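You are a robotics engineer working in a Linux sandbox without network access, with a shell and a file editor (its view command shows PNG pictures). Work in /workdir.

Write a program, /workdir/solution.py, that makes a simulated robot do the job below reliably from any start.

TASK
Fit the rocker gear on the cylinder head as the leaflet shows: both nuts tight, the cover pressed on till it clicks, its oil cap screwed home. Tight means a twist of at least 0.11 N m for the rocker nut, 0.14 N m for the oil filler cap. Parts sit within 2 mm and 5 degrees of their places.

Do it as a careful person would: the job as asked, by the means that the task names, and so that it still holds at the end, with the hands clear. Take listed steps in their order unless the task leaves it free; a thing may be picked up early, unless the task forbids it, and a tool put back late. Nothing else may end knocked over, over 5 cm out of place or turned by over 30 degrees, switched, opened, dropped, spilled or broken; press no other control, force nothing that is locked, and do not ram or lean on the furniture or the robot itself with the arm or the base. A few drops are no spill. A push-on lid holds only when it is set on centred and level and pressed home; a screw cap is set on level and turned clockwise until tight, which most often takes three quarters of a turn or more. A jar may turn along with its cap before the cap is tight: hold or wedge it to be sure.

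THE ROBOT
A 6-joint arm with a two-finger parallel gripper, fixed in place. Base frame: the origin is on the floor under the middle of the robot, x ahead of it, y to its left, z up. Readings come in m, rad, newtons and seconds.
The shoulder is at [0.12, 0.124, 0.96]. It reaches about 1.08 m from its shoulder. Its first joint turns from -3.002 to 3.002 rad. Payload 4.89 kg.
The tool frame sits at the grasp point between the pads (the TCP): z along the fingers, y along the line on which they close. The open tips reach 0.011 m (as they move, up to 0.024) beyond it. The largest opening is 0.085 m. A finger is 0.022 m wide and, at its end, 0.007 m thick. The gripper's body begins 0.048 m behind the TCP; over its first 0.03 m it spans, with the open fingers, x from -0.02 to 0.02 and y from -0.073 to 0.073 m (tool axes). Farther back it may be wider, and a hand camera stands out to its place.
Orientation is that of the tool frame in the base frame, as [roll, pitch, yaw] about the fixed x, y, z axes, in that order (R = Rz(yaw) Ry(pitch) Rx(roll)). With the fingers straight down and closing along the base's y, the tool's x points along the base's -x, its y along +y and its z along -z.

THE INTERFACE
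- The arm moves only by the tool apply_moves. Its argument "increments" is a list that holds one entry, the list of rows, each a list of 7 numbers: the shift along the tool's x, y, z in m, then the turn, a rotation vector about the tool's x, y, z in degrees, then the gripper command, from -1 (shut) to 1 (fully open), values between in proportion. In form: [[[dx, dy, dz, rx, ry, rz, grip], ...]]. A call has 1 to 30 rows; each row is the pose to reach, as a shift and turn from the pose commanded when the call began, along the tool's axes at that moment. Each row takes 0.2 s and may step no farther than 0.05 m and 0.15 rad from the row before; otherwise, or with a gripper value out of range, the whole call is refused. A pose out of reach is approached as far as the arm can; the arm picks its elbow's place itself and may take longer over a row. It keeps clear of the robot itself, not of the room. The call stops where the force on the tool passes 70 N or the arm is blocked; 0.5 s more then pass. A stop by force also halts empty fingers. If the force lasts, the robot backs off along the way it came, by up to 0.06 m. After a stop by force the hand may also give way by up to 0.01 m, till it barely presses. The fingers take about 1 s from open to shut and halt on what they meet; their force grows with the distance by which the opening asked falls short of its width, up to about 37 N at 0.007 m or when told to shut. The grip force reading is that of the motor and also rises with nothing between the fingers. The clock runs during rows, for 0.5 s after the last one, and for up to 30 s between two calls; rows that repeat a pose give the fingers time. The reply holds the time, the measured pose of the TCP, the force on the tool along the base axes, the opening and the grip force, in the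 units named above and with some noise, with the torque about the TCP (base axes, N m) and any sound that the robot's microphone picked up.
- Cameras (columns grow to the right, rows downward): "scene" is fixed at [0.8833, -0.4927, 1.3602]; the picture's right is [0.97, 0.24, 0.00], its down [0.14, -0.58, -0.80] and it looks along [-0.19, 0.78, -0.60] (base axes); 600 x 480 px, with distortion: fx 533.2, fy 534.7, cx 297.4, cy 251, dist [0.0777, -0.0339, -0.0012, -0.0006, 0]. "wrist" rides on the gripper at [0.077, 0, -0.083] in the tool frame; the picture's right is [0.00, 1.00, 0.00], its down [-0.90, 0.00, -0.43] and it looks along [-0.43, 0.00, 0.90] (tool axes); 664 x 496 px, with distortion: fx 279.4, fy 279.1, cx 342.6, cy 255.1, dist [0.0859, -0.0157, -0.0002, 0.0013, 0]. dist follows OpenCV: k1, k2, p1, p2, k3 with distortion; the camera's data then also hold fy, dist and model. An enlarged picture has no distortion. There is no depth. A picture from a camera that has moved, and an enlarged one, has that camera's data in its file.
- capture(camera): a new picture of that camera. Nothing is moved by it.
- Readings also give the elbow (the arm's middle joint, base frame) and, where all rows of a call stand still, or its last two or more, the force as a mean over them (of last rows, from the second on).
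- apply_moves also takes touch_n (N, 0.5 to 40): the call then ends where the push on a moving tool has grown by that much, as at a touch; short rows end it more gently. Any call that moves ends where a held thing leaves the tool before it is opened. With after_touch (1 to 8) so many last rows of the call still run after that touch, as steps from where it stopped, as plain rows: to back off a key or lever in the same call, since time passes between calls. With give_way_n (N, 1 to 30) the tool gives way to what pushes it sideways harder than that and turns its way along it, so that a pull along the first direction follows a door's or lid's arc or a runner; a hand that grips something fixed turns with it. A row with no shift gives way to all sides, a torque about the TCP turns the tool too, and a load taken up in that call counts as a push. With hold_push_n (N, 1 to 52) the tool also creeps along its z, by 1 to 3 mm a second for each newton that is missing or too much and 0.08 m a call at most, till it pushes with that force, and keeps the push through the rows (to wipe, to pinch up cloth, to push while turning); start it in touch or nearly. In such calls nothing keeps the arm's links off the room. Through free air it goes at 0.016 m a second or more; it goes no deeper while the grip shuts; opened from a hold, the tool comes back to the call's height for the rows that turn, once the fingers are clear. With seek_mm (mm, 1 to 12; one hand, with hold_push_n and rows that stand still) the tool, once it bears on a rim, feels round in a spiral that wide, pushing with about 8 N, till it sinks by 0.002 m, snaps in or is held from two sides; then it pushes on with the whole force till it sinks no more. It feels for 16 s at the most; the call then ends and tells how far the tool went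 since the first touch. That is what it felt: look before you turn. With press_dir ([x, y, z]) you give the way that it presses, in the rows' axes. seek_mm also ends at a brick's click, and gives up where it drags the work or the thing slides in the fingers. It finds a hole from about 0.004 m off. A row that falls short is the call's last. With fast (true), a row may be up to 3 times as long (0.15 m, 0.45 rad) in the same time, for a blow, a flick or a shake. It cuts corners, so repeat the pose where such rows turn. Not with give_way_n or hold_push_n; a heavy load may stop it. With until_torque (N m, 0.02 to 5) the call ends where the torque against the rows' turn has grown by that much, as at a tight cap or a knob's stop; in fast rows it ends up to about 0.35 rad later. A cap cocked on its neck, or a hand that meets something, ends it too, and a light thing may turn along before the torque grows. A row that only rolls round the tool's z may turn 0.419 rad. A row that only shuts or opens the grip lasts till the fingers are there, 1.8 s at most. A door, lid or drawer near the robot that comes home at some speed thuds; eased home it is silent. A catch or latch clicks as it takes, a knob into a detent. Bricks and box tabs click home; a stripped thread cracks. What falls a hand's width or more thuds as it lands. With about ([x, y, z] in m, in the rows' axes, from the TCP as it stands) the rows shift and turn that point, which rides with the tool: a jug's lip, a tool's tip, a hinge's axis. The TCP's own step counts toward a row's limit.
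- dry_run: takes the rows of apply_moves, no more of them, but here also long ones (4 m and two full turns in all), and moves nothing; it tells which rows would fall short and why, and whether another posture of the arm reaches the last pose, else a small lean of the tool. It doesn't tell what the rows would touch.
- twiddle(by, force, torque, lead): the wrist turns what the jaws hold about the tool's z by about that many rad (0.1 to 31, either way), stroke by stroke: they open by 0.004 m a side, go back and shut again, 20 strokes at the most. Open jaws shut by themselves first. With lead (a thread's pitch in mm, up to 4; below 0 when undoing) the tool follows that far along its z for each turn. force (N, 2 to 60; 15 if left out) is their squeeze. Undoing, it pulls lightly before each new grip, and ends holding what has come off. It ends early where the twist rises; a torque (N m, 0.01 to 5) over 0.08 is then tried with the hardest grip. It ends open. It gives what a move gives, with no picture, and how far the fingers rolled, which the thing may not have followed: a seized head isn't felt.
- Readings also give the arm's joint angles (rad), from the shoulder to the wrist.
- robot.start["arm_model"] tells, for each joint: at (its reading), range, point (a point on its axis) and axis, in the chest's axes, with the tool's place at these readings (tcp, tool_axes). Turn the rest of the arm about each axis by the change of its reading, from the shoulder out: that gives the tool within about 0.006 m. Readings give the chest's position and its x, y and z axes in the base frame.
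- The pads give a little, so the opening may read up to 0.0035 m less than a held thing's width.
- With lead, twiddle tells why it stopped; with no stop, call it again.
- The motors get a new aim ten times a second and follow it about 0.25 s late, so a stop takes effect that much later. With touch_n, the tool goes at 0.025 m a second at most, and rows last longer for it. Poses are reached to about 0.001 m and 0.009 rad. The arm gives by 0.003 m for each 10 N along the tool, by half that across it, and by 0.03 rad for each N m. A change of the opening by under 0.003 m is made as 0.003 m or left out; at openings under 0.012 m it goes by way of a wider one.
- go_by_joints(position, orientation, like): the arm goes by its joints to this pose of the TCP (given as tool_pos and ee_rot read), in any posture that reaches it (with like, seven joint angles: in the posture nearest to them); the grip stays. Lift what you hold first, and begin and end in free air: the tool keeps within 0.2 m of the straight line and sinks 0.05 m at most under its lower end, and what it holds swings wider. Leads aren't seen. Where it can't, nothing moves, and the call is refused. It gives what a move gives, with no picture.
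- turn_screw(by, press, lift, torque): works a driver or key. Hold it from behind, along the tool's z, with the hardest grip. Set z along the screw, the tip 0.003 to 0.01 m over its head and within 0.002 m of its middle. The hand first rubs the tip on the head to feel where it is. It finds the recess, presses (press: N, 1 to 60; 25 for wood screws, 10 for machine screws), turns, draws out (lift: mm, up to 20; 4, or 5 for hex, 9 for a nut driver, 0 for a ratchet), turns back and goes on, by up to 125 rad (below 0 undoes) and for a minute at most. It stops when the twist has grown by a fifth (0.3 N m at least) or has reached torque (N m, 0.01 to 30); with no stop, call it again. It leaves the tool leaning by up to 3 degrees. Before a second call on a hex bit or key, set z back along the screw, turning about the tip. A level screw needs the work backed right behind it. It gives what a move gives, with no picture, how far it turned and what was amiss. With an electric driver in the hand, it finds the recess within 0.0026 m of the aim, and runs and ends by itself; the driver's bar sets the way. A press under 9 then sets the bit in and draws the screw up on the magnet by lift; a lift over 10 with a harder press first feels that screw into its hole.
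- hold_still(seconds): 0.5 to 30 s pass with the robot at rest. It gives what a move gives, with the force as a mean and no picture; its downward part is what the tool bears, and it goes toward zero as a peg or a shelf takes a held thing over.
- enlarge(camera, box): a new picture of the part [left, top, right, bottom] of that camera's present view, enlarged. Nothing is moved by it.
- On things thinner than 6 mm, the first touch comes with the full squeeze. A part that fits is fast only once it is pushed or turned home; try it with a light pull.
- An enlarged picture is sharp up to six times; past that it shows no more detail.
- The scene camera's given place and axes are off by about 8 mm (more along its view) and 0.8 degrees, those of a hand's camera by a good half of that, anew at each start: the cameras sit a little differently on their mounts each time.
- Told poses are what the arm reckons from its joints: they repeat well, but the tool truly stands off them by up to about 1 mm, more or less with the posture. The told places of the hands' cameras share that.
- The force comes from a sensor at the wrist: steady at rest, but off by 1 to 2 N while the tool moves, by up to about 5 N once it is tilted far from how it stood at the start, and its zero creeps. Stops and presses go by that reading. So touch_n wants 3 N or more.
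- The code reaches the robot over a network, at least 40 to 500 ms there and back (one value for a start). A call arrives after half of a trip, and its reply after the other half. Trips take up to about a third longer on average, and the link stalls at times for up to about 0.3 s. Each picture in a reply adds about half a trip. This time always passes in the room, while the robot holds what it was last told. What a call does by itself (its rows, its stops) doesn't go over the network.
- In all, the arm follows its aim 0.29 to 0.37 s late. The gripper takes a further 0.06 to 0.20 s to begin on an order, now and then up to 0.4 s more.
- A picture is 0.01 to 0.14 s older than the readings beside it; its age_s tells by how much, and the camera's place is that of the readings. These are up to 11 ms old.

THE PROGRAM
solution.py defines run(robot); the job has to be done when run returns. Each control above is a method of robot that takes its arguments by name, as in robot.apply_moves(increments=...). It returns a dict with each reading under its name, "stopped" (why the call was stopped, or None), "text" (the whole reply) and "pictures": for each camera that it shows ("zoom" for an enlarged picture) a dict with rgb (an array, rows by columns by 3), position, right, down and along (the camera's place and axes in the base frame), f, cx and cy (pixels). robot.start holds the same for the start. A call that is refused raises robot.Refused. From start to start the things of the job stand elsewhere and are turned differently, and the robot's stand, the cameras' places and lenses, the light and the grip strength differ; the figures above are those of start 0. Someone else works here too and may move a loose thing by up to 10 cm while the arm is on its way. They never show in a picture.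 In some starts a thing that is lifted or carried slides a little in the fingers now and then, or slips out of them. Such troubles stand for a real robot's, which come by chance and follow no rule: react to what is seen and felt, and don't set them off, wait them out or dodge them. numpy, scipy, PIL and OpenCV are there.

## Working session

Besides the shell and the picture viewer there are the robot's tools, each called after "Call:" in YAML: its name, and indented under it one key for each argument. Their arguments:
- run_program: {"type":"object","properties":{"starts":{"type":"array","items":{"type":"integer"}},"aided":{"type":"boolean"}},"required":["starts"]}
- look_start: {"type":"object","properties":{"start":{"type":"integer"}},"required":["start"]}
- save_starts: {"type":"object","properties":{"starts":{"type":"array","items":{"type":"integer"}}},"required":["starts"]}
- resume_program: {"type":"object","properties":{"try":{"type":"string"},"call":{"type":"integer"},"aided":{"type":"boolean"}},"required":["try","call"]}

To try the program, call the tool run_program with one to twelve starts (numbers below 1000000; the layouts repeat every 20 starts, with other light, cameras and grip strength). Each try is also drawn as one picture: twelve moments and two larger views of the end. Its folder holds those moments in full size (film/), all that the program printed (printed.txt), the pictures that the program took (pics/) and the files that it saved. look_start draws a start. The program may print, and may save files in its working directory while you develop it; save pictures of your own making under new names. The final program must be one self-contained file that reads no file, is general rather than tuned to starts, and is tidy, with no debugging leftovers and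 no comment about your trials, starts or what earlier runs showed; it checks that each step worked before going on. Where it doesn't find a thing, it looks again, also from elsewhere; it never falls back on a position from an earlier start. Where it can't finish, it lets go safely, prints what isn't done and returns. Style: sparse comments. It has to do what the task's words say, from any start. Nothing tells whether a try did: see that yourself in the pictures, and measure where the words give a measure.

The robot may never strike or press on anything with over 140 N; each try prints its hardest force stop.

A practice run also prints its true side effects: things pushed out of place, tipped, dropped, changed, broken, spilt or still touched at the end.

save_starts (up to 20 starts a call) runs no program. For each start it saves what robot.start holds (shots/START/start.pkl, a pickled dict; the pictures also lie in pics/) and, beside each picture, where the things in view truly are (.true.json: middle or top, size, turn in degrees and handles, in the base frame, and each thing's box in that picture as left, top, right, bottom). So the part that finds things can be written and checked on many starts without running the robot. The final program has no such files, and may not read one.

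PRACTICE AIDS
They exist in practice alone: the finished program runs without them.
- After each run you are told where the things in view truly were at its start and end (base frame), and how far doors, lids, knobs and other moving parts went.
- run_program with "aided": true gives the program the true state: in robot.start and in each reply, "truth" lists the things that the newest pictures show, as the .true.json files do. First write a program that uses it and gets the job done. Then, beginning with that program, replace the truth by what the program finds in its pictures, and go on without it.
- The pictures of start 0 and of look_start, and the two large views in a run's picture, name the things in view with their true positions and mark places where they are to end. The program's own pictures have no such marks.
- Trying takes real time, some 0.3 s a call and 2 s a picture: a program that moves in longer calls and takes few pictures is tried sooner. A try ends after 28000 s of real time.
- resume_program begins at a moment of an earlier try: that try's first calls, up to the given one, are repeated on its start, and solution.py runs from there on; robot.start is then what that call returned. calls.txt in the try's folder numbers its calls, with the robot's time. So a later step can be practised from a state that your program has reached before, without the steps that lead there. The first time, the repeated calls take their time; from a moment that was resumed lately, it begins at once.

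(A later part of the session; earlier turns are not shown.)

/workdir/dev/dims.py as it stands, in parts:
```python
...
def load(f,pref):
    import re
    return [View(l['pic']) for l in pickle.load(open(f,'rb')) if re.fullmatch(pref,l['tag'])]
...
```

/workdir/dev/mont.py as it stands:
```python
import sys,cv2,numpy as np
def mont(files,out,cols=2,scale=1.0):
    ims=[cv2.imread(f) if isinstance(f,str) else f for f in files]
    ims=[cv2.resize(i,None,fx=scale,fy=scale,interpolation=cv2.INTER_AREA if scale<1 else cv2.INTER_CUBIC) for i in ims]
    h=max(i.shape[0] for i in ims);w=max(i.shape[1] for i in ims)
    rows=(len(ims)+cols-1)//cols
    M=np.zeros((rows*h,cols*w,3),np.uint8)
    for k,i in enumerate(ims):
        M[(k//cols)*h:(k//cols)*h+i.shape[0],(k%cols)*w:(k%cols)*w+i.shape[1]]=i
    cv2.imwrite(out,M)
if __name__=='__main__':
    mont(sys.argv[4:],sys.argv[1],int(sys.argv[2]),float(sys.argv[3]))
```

View /workdir/start0/pics/000_scene.png

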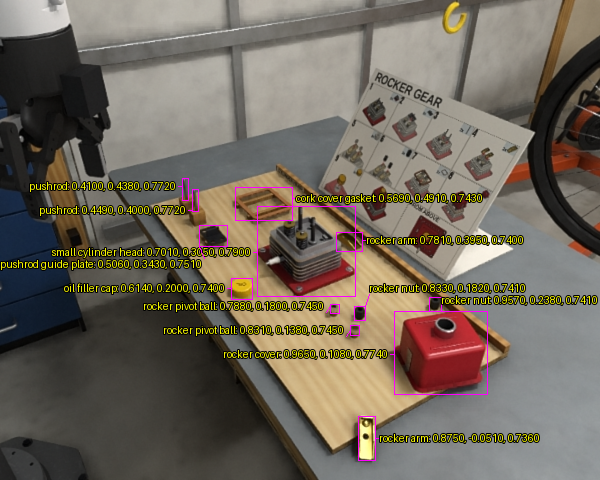

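View /workdir/start0/pics/000_wrist.png

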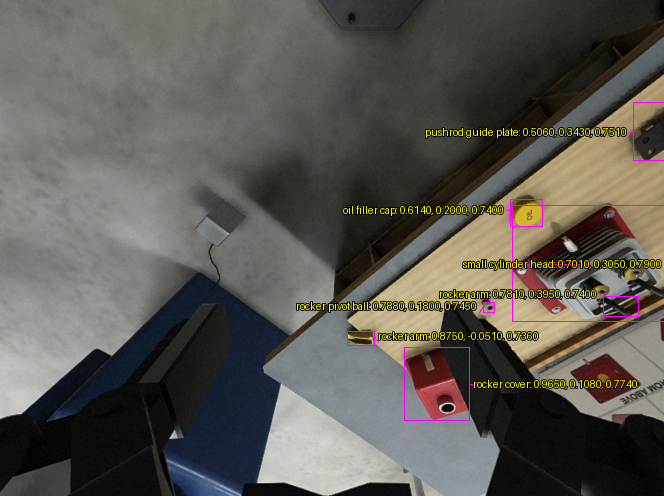

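```bash
cd /workdir; cat dev/lay.py dev/t_servo.py dev/show.py; python3 dev/lay.py | head -150; cat shots/0/pics/*scene*.true.json | head -60
```

```text
import pickle,json,numpy as np
for s in range(20):
    st=pickle.load(open(f'shots/{s}/start.pkl','rb'))
    T=json.load(open(f'shots/{s}/pics/000_scene.true.json'))['things']
    h=[t for t in T if 'head' in t['name']][0]
    a=np.radians(h['yaw']);R=np.array([[np.cos(a),np.sin(a)],[-np.sin(a),np.cos(a)]])
    sc=st['pictures']['scene']
    print(s,'head',h['centre'],h['yaw'],h['size'],'tool',st['tool_pos'],st['ee_rot'],'cam',sc['position'],sc['along'],sc['f'], len(T), st['chest position'])
    print('    ',' | '.join('%s %d,%d z%d y%d%s'%(t['name'].split()[-1][:4],*(1000*R@(np.array(t['centre'][:2])-h['centre'][:2])),1000*(t['foot_top_z'][0]-h['foot_top_z'][0]),(t['yaw']-h['yaw']+180)%360-180,' T%d'%t['tilt'] if t['tilt'] else '') for t in T if t is not h))
import pickle
np.set_printoptions(suppress=True,precision=2,linewidth=150)
def run(robot):
    st={'r':robot.start}
    def cur(): r=st['r']; return pose(r['tool_pos'],Rotation.from_euler('xyz',r['ee_rot']).as_matrix())
    st['c']=cur(); st['g']=1.0; log=[]
    def go(T,hold=1,step=0.04,**kw):
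        D=inv(st['c'])@T; d=D[:3,3]; w=turn_of(D[:3,:3])
        n=max(1,int(np.ceil(max(norm(d)/step,norm(w)/0.14))))
        rows=[[float(x) for x in (*(d*k/n),*np.degrees(w*k/n),st['g'])] for k in range(1,n+1)]
        rows+=[rows[-1]]*min(hold,30-n)
        st['r']=r=robot.apply_moves(increments=[rows],**kw); st['c']=T
        return r
    def rep(tag): r=st['r']; print(tag,round(r['time'],1),gap(st['c'],cur())*([1e3]*3+[57.3]*3),r['force'],r['opening'],r['grip_force'],r['stopped'])
    def down(x,y,z,yaw,pitch=0): c,s=np.cos(rad(yaw)),np.sin(rad(yaw)); return pose((x,y,z),np.array([[c,s,0],[s,-c,0],[0,0,-1.]])@turn((0,pitch,0)))
    P=lambda dx=0,dy=0,z=.8,yaw=180:down(.72+dx,.12+dy,z,yaw)
    go(P(z=.9)); rep('arrive')
    for i in range(4): st['r']=robot.hold_still(seconds=1.0); rep('hold')
    for i in range(1,5): go(P(dx=.0003*i,z=.9)); rep('x+.3')
    for i in range(3,-1,-1): go(P(dx=.0003*i,z=.9)); rep('x-.3')
    for i in range(1,4): go(P(dy=.0003*i,z=.9)); rep('y+.3')
    for i in range(2,-1,-1): go(P(dy=.0003*i,z=.9)); rep('y-.3')
    for i in range(1,5): go(P(z=.9-.02*i),step=.004); rep('down')
    for i in range(1,4): go(P(z=.82,yaw=180+i)); rep('yaw')
    for i in range(2,-1,-1): go(P(z=.82,yaw=180+i)); rep('yaw')
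    for g,step in ((1,.002),(0.3,.001),(0,.002),(-.5,.0005),(-.9,.004),(-1,.002)):
        st['g']=g; go(P(z=.762),hold=8); rep('pre')
        r=go(P(z=.762-min(.025,step*28)),step=step,touch_n=4); rep('touch'); print('  tip',g,r['opening'],r['tool_pos'][2]-.732,r['text'][r['text'].find('joint angles'):][120:330].replace('\n','|'))
        st['c']=cur(); st['r']=robot.hold_still(seconds=1.0); rep('hold')
        go(moved(st['c'],(0,0,.01))); rep('up')
        st['c']=cur()
    go(P(z=1.0))
    sc=robot.start['pictures']['scene']; c=sc['position']+0.42*sc['along']+0.06*sc['down']
    for k,(x,y) in enumerate(((-sc['right'],sc['along']),(sc['along'],sc['right']))):
        z=sc['down']; x=unit(x-z*(x@z)); T=pose(c,np.c_[x,np.cross(z,x),unit(z)]); T=pose(c,Rotation.from_matrix(T[:3,:3]).as_matrix())
        for g in (1,0,-.55,-.9)[:4 if k else 1]:
            st['g']=g; go(T,hold=8); rep('pose')
            log.append(dict(tag='g%d_%g'%(k,g),pic=robot.enlarge(camera='scene',box=[100,110,500,400])['pictures']['zoom'],T=cur(),o=st['r']['opening']))
    pickle.dump(log,open('log.pkl','wb'))
import pickle,sys
sys.path.insert(0,'/workdir/dev')
from mont import mont
L={l['tag']:l for l in pickle.load(open(sys.argv[1],'rb'))}
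mont([L[t]['pic']['rgb'][...,::-1] for t in sys.argv[5:]],sys.argv[2],int(sys.argv[3]),float(sys.argv[4]))
0 head [0.701, 0.305, 0.79] -45.0 [0.16, 0.15, 0.116] tool [0.553, -0.0894, 1.0979] [-3.141, -0.002, -3.14] cam [ 0.8833 -0.4927  1.3602] [-0.1929  0.7789 -0.5967] 533.2 13 [0.0001, -0.0, 0.9598]
     plat -164,-111 z10 y0 | push -299,-111 z0 y0 | arm 374,-128 z-12 y55 T17 | ball 149,-26 z8 y0 | push -245,-111 z0 y0 | arm -7,120 z0 y98 | ball 210,-26 z8 y0 | gask -224,38 z10 y0 | nut 180,6 z0 y104 | nut 228,133 z0 y59 | cove 325,47 z0 y72 | cap 12,-135 z0 y-114
1 head [0.644, -0.31, 0.79] -131.0 [0.16, 0.15, 0.116] tool [0.2755, -0.3943, 0.9997] [3.141, 0.0, 3.142] cam [ 0.3437 -0.9053  1.542 ] [ 0.2774  0.5318 -0.8001] 520.1 14 [-0.0, 0.0001, 0.96]
     plat -14,-203 z10 y41 | push -116,-292 z0 y41 | arm 274,-2 z0 y-105 | ball 167,67 z8 y41 | push -75,-256 z0 y41 | arm 394,121 z-4 y136 T5 | ball 212,106 z8 y41 | gask -158,-129 z10 y41 | nut 323,17 z0 y-108 | nut 77,205 z0 y-88 | cove 232,237 z0 y116 | cap -49,-330 z-12 y133 T30 | boar 40,-16 z-12 y41
2 head [0.645, 0.142, 0.79] -116.0 [0.16, 0.15, 0.116] tool [0.5357, 0.1634, 1.0527] [3.14, -0.002, 3.141] cam [ 0.7431 -0.4357  1.5312] [-0.12    0.6157 -0.7788] 553.1 14 [0.0001, -0.0, 0.9598]
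     plat -55,-181 z10 y71 | push -100,-310 z0 y71 | arm -191,-66 z0 y120 | ball -33,142 z8 y71 | push -82,-258 z0 y71 | arm 106,257 z0 y-42 | ball -14,200 z8 y71 | gask -217,-190 z10 y71 | nut -42,310 z0 y-174 | nut 182,241 z-16 y69 T90 | cove -112,239 z0 y71 | cap -153,111 z0 y-48 | boar -101,8 z-12 y71
3 head [0.632, 0.178, 0.79] 130.0 [0.16, 0.15, 0.116] tool [0.5079, 0.2435, 1.0154] [3.142, 0.0, 3.141] cam [ 0.799  -0.6099  1.4897] [-0.1819  0.678  -0.7122] 521.4 14 [0.0, -0.0, 0.9599]
     plat 94,131 z10 y-175 | push 229,142 z0 y-175 | arm -170,-115 z0 y66 | ball -211,19 z8 y-175 | push 174,138 z0 y-175 | arm -209,-38 z0 y-83 | ball -271,14 z8 y-175 | gask 167,-12 z10 y-175 | nut -352,137 z0 y-151 | nut -173,4 z0 y-72 | cove -457,65 z-12 y67 T8 | cap -43,170 z0 y174 | boar -60,12 z-12 y-175
4 head [0.726, 0.196, 0.79] 38.0 [0.16, 0.15, 0.116] tool [0.3935, 0.3421, 0.9957] [3.141, 0.0, -3.142] cam [ 1.0412 -0.5284  1.4537] [-0.3585  0.6514 -0.6687] 560.6 14 [-0.0003, -0.0001, 0.96]
     plat -169,140 z10 y-83 | push -186,274 z0 y-83 | arm 3,-137 z0 y111 | ball -47,-161 z8 y-83 | push -180,219 z0 y-83 | arm -94,-266 z0 y-161 | ball -40,-222 z8 y-83 | gask -28,218 z10 y-83 | nut -181,-285 z0 y126 | nut -97,-373 z0 y-114 | cove 83,-315 z0 y-102 | cap -210,-128 z-15 y-145 T31 | boar -45,-11 z-12 y-83
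5 head [0.78, 0.285, 0.79] 177.0 [0.16, 0.15, 0.116] tool [0.4258, 0.2613, 1.0908] [-3.142, 0.002, 3.141] cam [ 0.7038 -0.3799  1.6051] [ 0.0324  0.5774 -0.8158] 531.5 13 [-0.0001, -0.0, 0.9601]
     plat 203,23 z10 y138 | push 302,-67 z0 y138 | arm 116,115 z0 y63 | ball -88,170 z8 y138 | push 261,-30 z0 y138 | arm -120,375 z0 y-17 | ball -133,211 z8 y138 | gask 146,-128 z10 y138 | nut 138,153 z0 y169 | nut 24,251 z0 y110 | cove -275,224 z0 y157 | cap 116,-218 z0 y-57
6 head [0.74, 0.188, 0.79] 26.0 [0.16, 0.15, 0.116] tool [0.4299, -0.106, 1.0349] [3.142, 0.0, -3.142] cam [ 0.795  -0.6414  1.3526] [-0.1544  0.8109 -0.5645] 580.7 13 [0.0, 0.0001, 0.9598]
     plat -204,115 z10 y-71 | push -248,242 z0 y-71 | arm 2,-345 z0 y10 | ball -22,-154 z8 y-71 | push -230,190 z0 y-71 | arm -70,-193 z0 y-7 | ball -2,-212 z8 y-71 | gask -82,220 z10 y-71 | nut 57,-311 z0 y-87 | nut -83,-340 z0 y-57 | cove 117,-194 z0 y-163 | cap -328,274 z-15 y57 T28
7 head [0.386, -0.701, 0.79] -84.0 [0.16, 0.15, 0.116] tool [0.1702, -0.5151, 1.0904] [-3.14, 0.0, 3.141] cam [ 0.8045 -0.0527  1.9125] [-0.307  -0.4329 -0.8475] 652.5 13 [0.0, 0.0, 0.9599]
     plat -129,213 z10 y-96 | push -115,347 z0 y-96 | arm -150,105 z0 y-18 | ball -77,-108 z8 y-96 | push -121,293 z0 y-96 | arm -253,-278 z-13 y-53 T19 | ball -84,-168 z8 y-96 | gask 26,257 z10 y-96 | nut -259,-168 z-16 y81 T90 | nut -157,-20 z0 y-129 | cove -44,-325 z0 y132 | cap -216,-11 z0 y164
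8 head [0.43, 0.661, 0.79] 0.0 [0.16, 0.15, 0.116] tool [0.401, 0.1827, 1.0516] [-3.141, 0.0, 3.14] cam [1.3109 0.0729 1.6093] [-0.699   0.3694 -0.6124] 652.5 13 [0.0, -0.0, 0.9599]
     plat -164,-110 z10 y0 | push -300,-110 z0 y0 | arm 246,-171 z0 y103 | ball 149,-26 z8 y0 | push -245,-110 z0 y0 | arm 313,-95 z0 y-81 | ball 210,-26 z8 y0 | gask -225,38 z10 y0 | nut 325,-6 z0 y-135 | nut 10,-169 z0 y-58 | cove 182,85 z0 y-162 | cap -371,-89 z-13 y-88 T34
9 head [0.748, 0.118, 0.79] 132.0 [0.16, 0.15, 0.116] tool [0.5565, 0.2482, 1.0899] [-3.141, 0.002, -3.141] cam [ 0.8951 -0.4732  1.6225] [-0.1718  0.5624 -0.8088] 529.3 14 [0.0002, -0.0001, 0.9601]
     plat 177,71 z10 y-177 | push 311,78 z0 y-177 | arm -307,92 z0 y54 | ball -132,-29 z8 y-177 | push 256,75 z0 y-177 | arm -184,-136 z0 y-132 | ball -193,-32 z8 y-177 | gask 244,-74 z10 y-177 | nut 24,-108 z0 y-39 | nut -28,123 z0 y-59 | cove -373,-24 z-12 y12 T9 | cap 364,-12 z0 y97 | boar 17,-41 z-12 y-177
10 head [0.725, 0.291, 0.79] -50.0 [0.16, 0.15, 0.116] tool [0.3309, 0.4656, 1.0612] [-3.142, -0.002, 3.142] cam [ 1.0104 -0.244   1.6062] [-0.2887  0.5306 -0.7969] 449.2 13 [-0.0, -0.0, 0.9599]
     plat -135,-80 z10 y5 | push -269,-92 z0 y5 | arm 365,-68 z0 y10 | ball 171,31 z8 y5 | push -215,-86 z0 y5 | arm 266,-106 z0 y121 | ball 230,37 z8 y5 | gask -207,63 z10 y5 | nut 110,165 z0 y-84 | nut 198,140 z0 y143 | cove 348,138 z0 y176 | cap 47,-128 z0 y-26
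11 head [0.771, 0.305, 0.79] -45.0 [0.16, 0.15, 0.116] tool [0.424, 0.2893, 1.0381] [3.14, -0.002, -3.141] cam [ 0.9942 -0.7494  1.5521] [-0.2076  0.802  -0.5601] 652.5 13 [0.0001, 0.0002, 0.9599]
     plat -164,-111 z10 y0 | push -299,-111 z0 y0 | arm 307,9 z0 y-80 | ball 150,-26 z8 y0 | push -244,-110 z0 y0 | arm -26,123 z0 y131 | ball 210,-25 z8 y0 | gask -224,38 z10 y0 | nut 251,-137 z0 y90 | nut 39,-144 z0 y19 | cove 173,72 z0 y-80 | cap -134,-189 z-13 y101 T23
12 head [0.774, 0.155, 0.79] 29.0 [0.16, 0.15, 0.116] tool [0.3478, 0.3185, 1.0063] [-3.142, 0.0, -3.142] cam [ 0.8738 -0.4702  1.6178] [-0.1669  0.6035 -0.7797] 576.8 13 [-0.0, 0.0, 0.9601]
     plat -184,75 z10 y-74 | push -221,204 z0 y-74 | arm -190,-81 z0 y-106 | ball -16,-204 z8 y-74 | push -206,151 z0 y-74 | arm 74,-113 z0 y-91 | ball 0,-262 z8 y-74 | gask -57,173 z10 y-74 | nut -49,-201 z0 y24 | nut 45,-186 z0 y-136 | cove 136,-305 z0 y-160 | cap -285,141 z-15 y157 T24
13 head [0.755, -0.257, 0.79] -180.0 [0.16, 0.15, 0.116] tool [0.3059, -0.4398, 1.0536] [-3.14, 0.0, -3.14] cam [ 0.2666 -0.723   1.647 ] [ 0.4119  0.3848 -0.826 ] 623.9 13 [0.0002, 0.0, 0.96]
     plat 155,-92 z10 y90 | push 155,-227 z0 y90 | arm -75,131 z0 y-167 | ball 69,222 z8 y90 | push 155,-172 z0 y90 | arm 42,446 z-13 y134 T18 | ball 69,283 z8 y90 | gask 4,-152 z10 y90 | nut -32,203 z0 y142 | nut 13,385 z0 y133 | cove -18,298 z0 y-5 | cap 205,-305 z-15 y132 T24
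14 head [0.361, 0.654, 0.79] 4.0 [0.16, 0.15, 0.116] tool [0.5698, 0.1458, 1.0684] [3.141, 0.0, 3.14] cam [-0.1834  0.056   1.3976] [ 0.6466  0.4632 -0.6061] 476.8 13 [0.0001, -0.0001, 0.96]
     plat -149,-43 z10 y-4 | push -284,-34 z0 y-4 | arm 317,-104 z0 y96 | ball 170,19 z8 y-4 | push -229,-38 z0 y-4 | arm 17,167 z0 y55 | ball 230,14 z8 y-4 | gask -198,110 z10 y-4 | nut 131,90 z0 y-80 | nut 261,19 z0 y102 | cove 407,11 z-12 y165 T9 | cap -296,-91 z0 y127
15 head [0.269, -0.665, 0.79] -135.0 [0.16, 0.15, 0.116] tool [0.1047, -0.61, 1.0463] [3.141, 0.0, 3.14] cam [-0.4541 -0.7672  1.3655] [ 0.7718  0.1666 -0.6136] 566.2 14 [-0.0001, 0.0001, 0.9598]
     plat -165,-110 z10 y0 | push -299,-110 z0 y0 | arm -58,-144 z0 y-131 | ball 149,-25 z8 y0 | push -244,-110 z0 y0 | arm 152,-182 z-13 y36 T19 | ball 209,-25 z8 y0 | gask -224,39 z10 y0 | nut 313,-73 z0 y54 | nut 13,105 z0 y-65 | cove 185,62 z0 y-27 | cap -370,-144 z-16 y69 T37 | boar 0,-5 z-12 y0
16 head [0.65, -0.547, 0.79] -8.0 [0.16, 0.15, 0.116] tool [0.3617, -0.4673, 0.9979] [-3.141, 0.0, 3.141] cam [0.5744 0.1754 1.4467] [-0.1277 -0.7134 -0.689 ] 563.3 14 [0.0002, 0.0001, 0.9599]
     plat -19,217 z10 y-127 | push 62,325 z0 y-127 | arm -216,-289 z-5 y-19 T6 | ball -140,-85 z8 y-127 | push 29,281 z0 y-127 | arm -205,13 z0 y13 | ball -177,-132 z8 y-127 | gask 136,175 z10 y-127 | nut -241,-237 z0 y-17 | nut -319,-46 z-12 y115 | cove -327,-203 z0 y-48 | cap -68,278 z-16 y-178 T27 | boar -34,22 z-12 y-127
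17 head [0.798, -0.283, 0.79] 96.0 [0.16, 0.15, 0.116] tool [0.5959, 0.1284, 1.0613] [-3.141, -0.002, -3.142] cam [ 0.5636 -0.8842  1.505 ] [ 0.1117  0.6203 -0.7763] 511.4 13 [-0.0001, 0.0001, 0.9602]
     plat 237,174 z10 y174 | push 371,160 z0 y174 | arm -227,289 z-8 y148 T11 | ball -84,122 z8 y174 | push 317,165 z0 y174 | arm -125,269 z-5 y-33 T7 | ball -144,128 z8 y174 | gask 281,18 z10 y174 | nut -294,300 z-12 y-125 T90 | nut -159,51 z0 y105 | cove -32,199 z0 y85 | cap 123,209 z0 y-164
18 head [0.581, 0.11, 0.79] -51.0 [0.16, 0.15, 0.116] tool [0.3909, 0.3139, 1.0485] [3.14, -0.002, 3.139] cam [ 0.7251 -0.3902  1.5769] [-0.1375  0.5537 -0.8213] 509.9 14 [-0.0, 0.0001, 0.9599]
     plat -168,-6 z10 y6 | push -302,-20 z0 y6 | arm 29,227 z0 y-145 | ball 136,111 z8 y6 | push -247,-14 z0 y6 | arm 346,42 z-4 y-102 T5 | ball 195,117 z8 y6 | gask -243,136 z10 y6 | nut 247,17 z0 y157 | nut 160,83 z0 y-176 | cove 189,222 z0 y6 | cap -181,225 z0 y174 | boar -14,115 z-12 y6
19 head [0.686, 0.215, 0.79] -140.0 [0.16, 0.15, 0.116] tool [0.6337, -0.0955, 1.0542] [3.141, 0.0, 3.142] cam [ 0.6615 -0.5767  1.3535] [-0.0742  0.8253 -0.5598] 576.6 14 [-0.0001, -0.0001, 0.96]
     plat 151,-155 z10 y95 | push 163,-289 z0 y95 | arm 111,257 z0 y170 | ball 39,151 z8 y95 | push 158,-234 z0 y95 | arm 194,-2 z-5 y62 T7 | ball 34,210 z8 y95 | gask 7,-227 z10 y95 | nut -15,342 z0 y-13 | nut 127,187 z0 y-148 | cove -71,205 z0 y95 | cap 62,-333 z0 y-4 | boar 32,0 z-12 y95
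{"time_s": 0.0, "things": [{"name": "small cylinder head", "centre": [0.701, 0.305, 0.79], "size": [0.16, 0.15, 0.116], "yaw": -45.0, "tilt": 0, "foot_top_z": [0.732, 0.848], "box": [257, 206, 355, 296]}, {"name": "pushrod guide plate", "centre": [0.506, 0.343, 0.751], "size": [0.064, 0.038, 0.019], "yaw": -45.0, "tilt": 0, "foot_top_z": [0.742, 0.761], "box": [199, 225, 227, 246]}, {"name": "pushrod", "centre": [0.41, 0.438, 0.772], "size": [0.007, 0.007, 0.08], "yaw": -45.0, "tilt": 0, "foot_top_z": [0.732, 0.812], "box": [182, 178, 188, 200]}, {"name": "rocker arm", "centre": [0.875, -0.051, 0.736], "size": [0.02, 0.054, 0.016], "yaw": 10.0, "tilt": 17, "foot_top_z": [0.72, 0.752], "box": [358, 416, 375, 460]}, {"name": "rocker pivot ball", "centre": [0.788, 0.18, 0.745], "size": [0.015, 0.015, 0.01], "yaw": -45.0, "tilt": 0, "foot_top_z": [0.74, 0.75], "box": [330, 304, 339, 313]}, {"name": "pushrod", "centre": [0.449, 0.4, 0.772], "size": [0.007, 0.007, 0.08], "yaw": -45.0, "tilt": 0, "foot_top_z": [0.732, 0.812], "box": [192, 189, 198, 211]}, {"name": "rocker arm", "centre": [0.781, 0.395, 0.74], "size": [0.02, 0.054, 0.016], "yaw": 53.0, "tilt": 0, "foot_top_z": [0.732, 0.748], "box": [336, 232, 362, 251]}, {"name": "rocker pivot ball", "centre": [0.831, 0.138, 0.745], "size": [0.015, 0.015, 0.01], "yaw": -45.0, "tilt": 0, "foot_top_z": [0.74, 0.75], "box": [350, 325, 359, 335]}, {"name": "cork cover gasket", "centre": [0.569, 0.491, 0.743], "size": [0.111, 0.097, 0.003], "yaw": -45.0, "tilt": 0, "foot_top_z": [0.742, 0.745], "box": [235, 187, 292, 220]}, {"name": "rocker nut", "centre": [0.833, 0.182, 0.741], "size": [0.018, 0.016, 0.019], "yaw": 59.0, "tilt": 0, "foot_top_z": [0.732, 0.751], "box": [354, 306, 365, 320]}, {"name": "rocker nut", "centre": [0.957,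 0.238, 0.741], "size": [0.018, 0.016, 0.019], "yaw": 14.0, "tilt": 0, "foot_top_z": [0.732, 0.751], "box": [429, 297, 441, 311]}, {"name": "rocker cover", "centre": [0.965, 0.108, 0.774], "size": [0.111, 0.097, 0.084], "yaw": 27.0, "tilt": 0, "foot_top_z": [0.732, 0.816], "box": [394, 311, 487, 394]}, {"name": "oil filler cap", "centre": [0.614, 0.2, 0.74], "size": [0.039, 0.039, 0.017], "yaw": -159.0, "tilt": 0, "foot_top_z": [0.732, 0.749], "box": [231, 278, 252, 299]}]}
```

```bash
cd /workdir; python3 dev/mont.py /tmp/all_scene.png 4 0.8 $(for i in $(seq 0 19); do ls shots/$i/pics/*scene.png; done); python3 - <<'E'
import pickle
L=pickle.load(open('runs/004_start0/log.pkl','rb'))
print([e['tag'] for e in L])
s=pickle.load(open('shots/0/start.pkl','rb'))
print(s.keys())
print(s['arm_model'])
print(s['text'])
E
```

```text
['head_full0', 'head0', 'head_full1', 'head1', 'head_full2', 'head2', 'head_full3', 'head3', 'head_full4', 'head4', 'head_full5', 'head5', 'head_full6', 'head6', 'head_full7', 'head7', 'head_full8', 'head8', 'head_full9', 'head9', 'head_full10', 'head10', 'plate_full0', 'plate0', 'plate_full1', 'plate1', 'plate_full2', 'plate2', 'plate_full3', 'plate3', 'plate_full4', 'plate4', 'rod_full0', 'rod0', 'rod_full1', 'rod1', 'rod_full2', 'rod2', 'gasket_full0', 'gasket0', 'gasket_full1', 'gasket1', 'gasket_full2', 'gasket2', 'ball_full0', 'ball0', 'ball_full1', 'ball1', 'ball_full2', 'ball2', 'nut_full0', 'nut0', 'nut_full1', 'nut1', 'nut_full2', 'nut2', 'arm_full0', 'arm0', 'arm_full1', 'arm1', 'arm_full2', 'arm2', 'arm_full3', 'arm3', 'arm_full4', 'arm4', 'armb_full0', 'armb0', 'armb_full1', 'armb1', 'armb_full2', 'armb2', 'armb_full3', 'armb3', 'cap_full0', 'cap0', 'cap_full1', 'cap1', 'cap_full2', 'cap2', 'cover_full0', 'cover0', 'cover_full1', 'cover1',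 'cover_full2', 'cover2', 'cover_full3', 'cover3', 'leaf_full0', 'leaf0', 'leaf_-1_-1', 'leaf_-1_1', 'leaf_0_-1', 'leaf_0_1', 'leaf_1_-1', 'leaf_1_1', 'grip0', 'grip1', 'grip2', 'closed']
dict_keys(['stopped', 'text', 'time', 'tool_pos', 'ee_rot', 'force', 'moment', 'opening', 'grip_force', 'joint angles', 'elbow', 'chest position', 'chest axes', 'pictures', 'arm_model'])
{'at': [-0.4496, -0.01501, 0.0, 1.701, 1.68494, 1.57149, -0.45064], 'range': [[-2.96706, 2.96706], [-1.65806, 1.95477], [0.0, 0.0], [0.03491, 2.86234], [-1.15192, 4.76475], [-2.96706, 2.96706], [-3.05433, 3.05433]], 'point': [[0.06, 0.0, 0.0], [0.12, 0.1243, 0.0], [0.12, 0.1243, 0.0], [0.0573, 0.0091, 0.425], [0.408, -0.1601, 0.3799], [0.4632, -0.0458, 0.3799], [0.5531, -0.0893, 0.2799]], 'axis': [[0.0, 0.0, 1.0], [0.4346, 0.9006, 0.0], [0.0, 0.0, 0.0], [0.4346, 0.9006, 0.0], [-0.4346, -0.9006, 0.0], [-0.9006, 0.4346, 0.0009], [-0.0011, -0.0003, -1.0]], 'slides': [False, False, False, False, False, False, False], 'tcp': [0.553, -0.0893, 0.1378], 'tool_axes': [[-1.0, -0.001, 0.0011], [-0.001, 1.0, -0.0003], [-0.0011, -0.0003, -1.0]]}
time: 0.0
tool_pos: [0.553, -0.0894, 1.0979]
ee_rot: [-3.141, -0.002, -3.14]
force: [0.0, 0.0, 0.0]
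moment: [0.0, 0.0, 0.0]
opening: 0.0853
grip_force: 0.0
joint angles: [-0.45, -0.016, 0.0, 1.702, 1.684, 1.571, -0.45]
elbow: [0.0569, 0.009, 1.3849]
chest position: [0.0001, -0.0, 0.9598]
chest axes: [[1.0, 0.0, 0.0], [0.0, 1.0, 0.0], [0.0, 0.0, 1.0]]
```

```bash
cd /workdir; python3 dev/show.py runs/004_start0/log.pkl /tmp/a.png 4 0.6 head0 head3 plate0 rod0 gasket0 ball0 nut0 arm0 arm2 cap0 cover0 leaf0 grip0 grip1 grip2 closed
```

```text
(no output)
```

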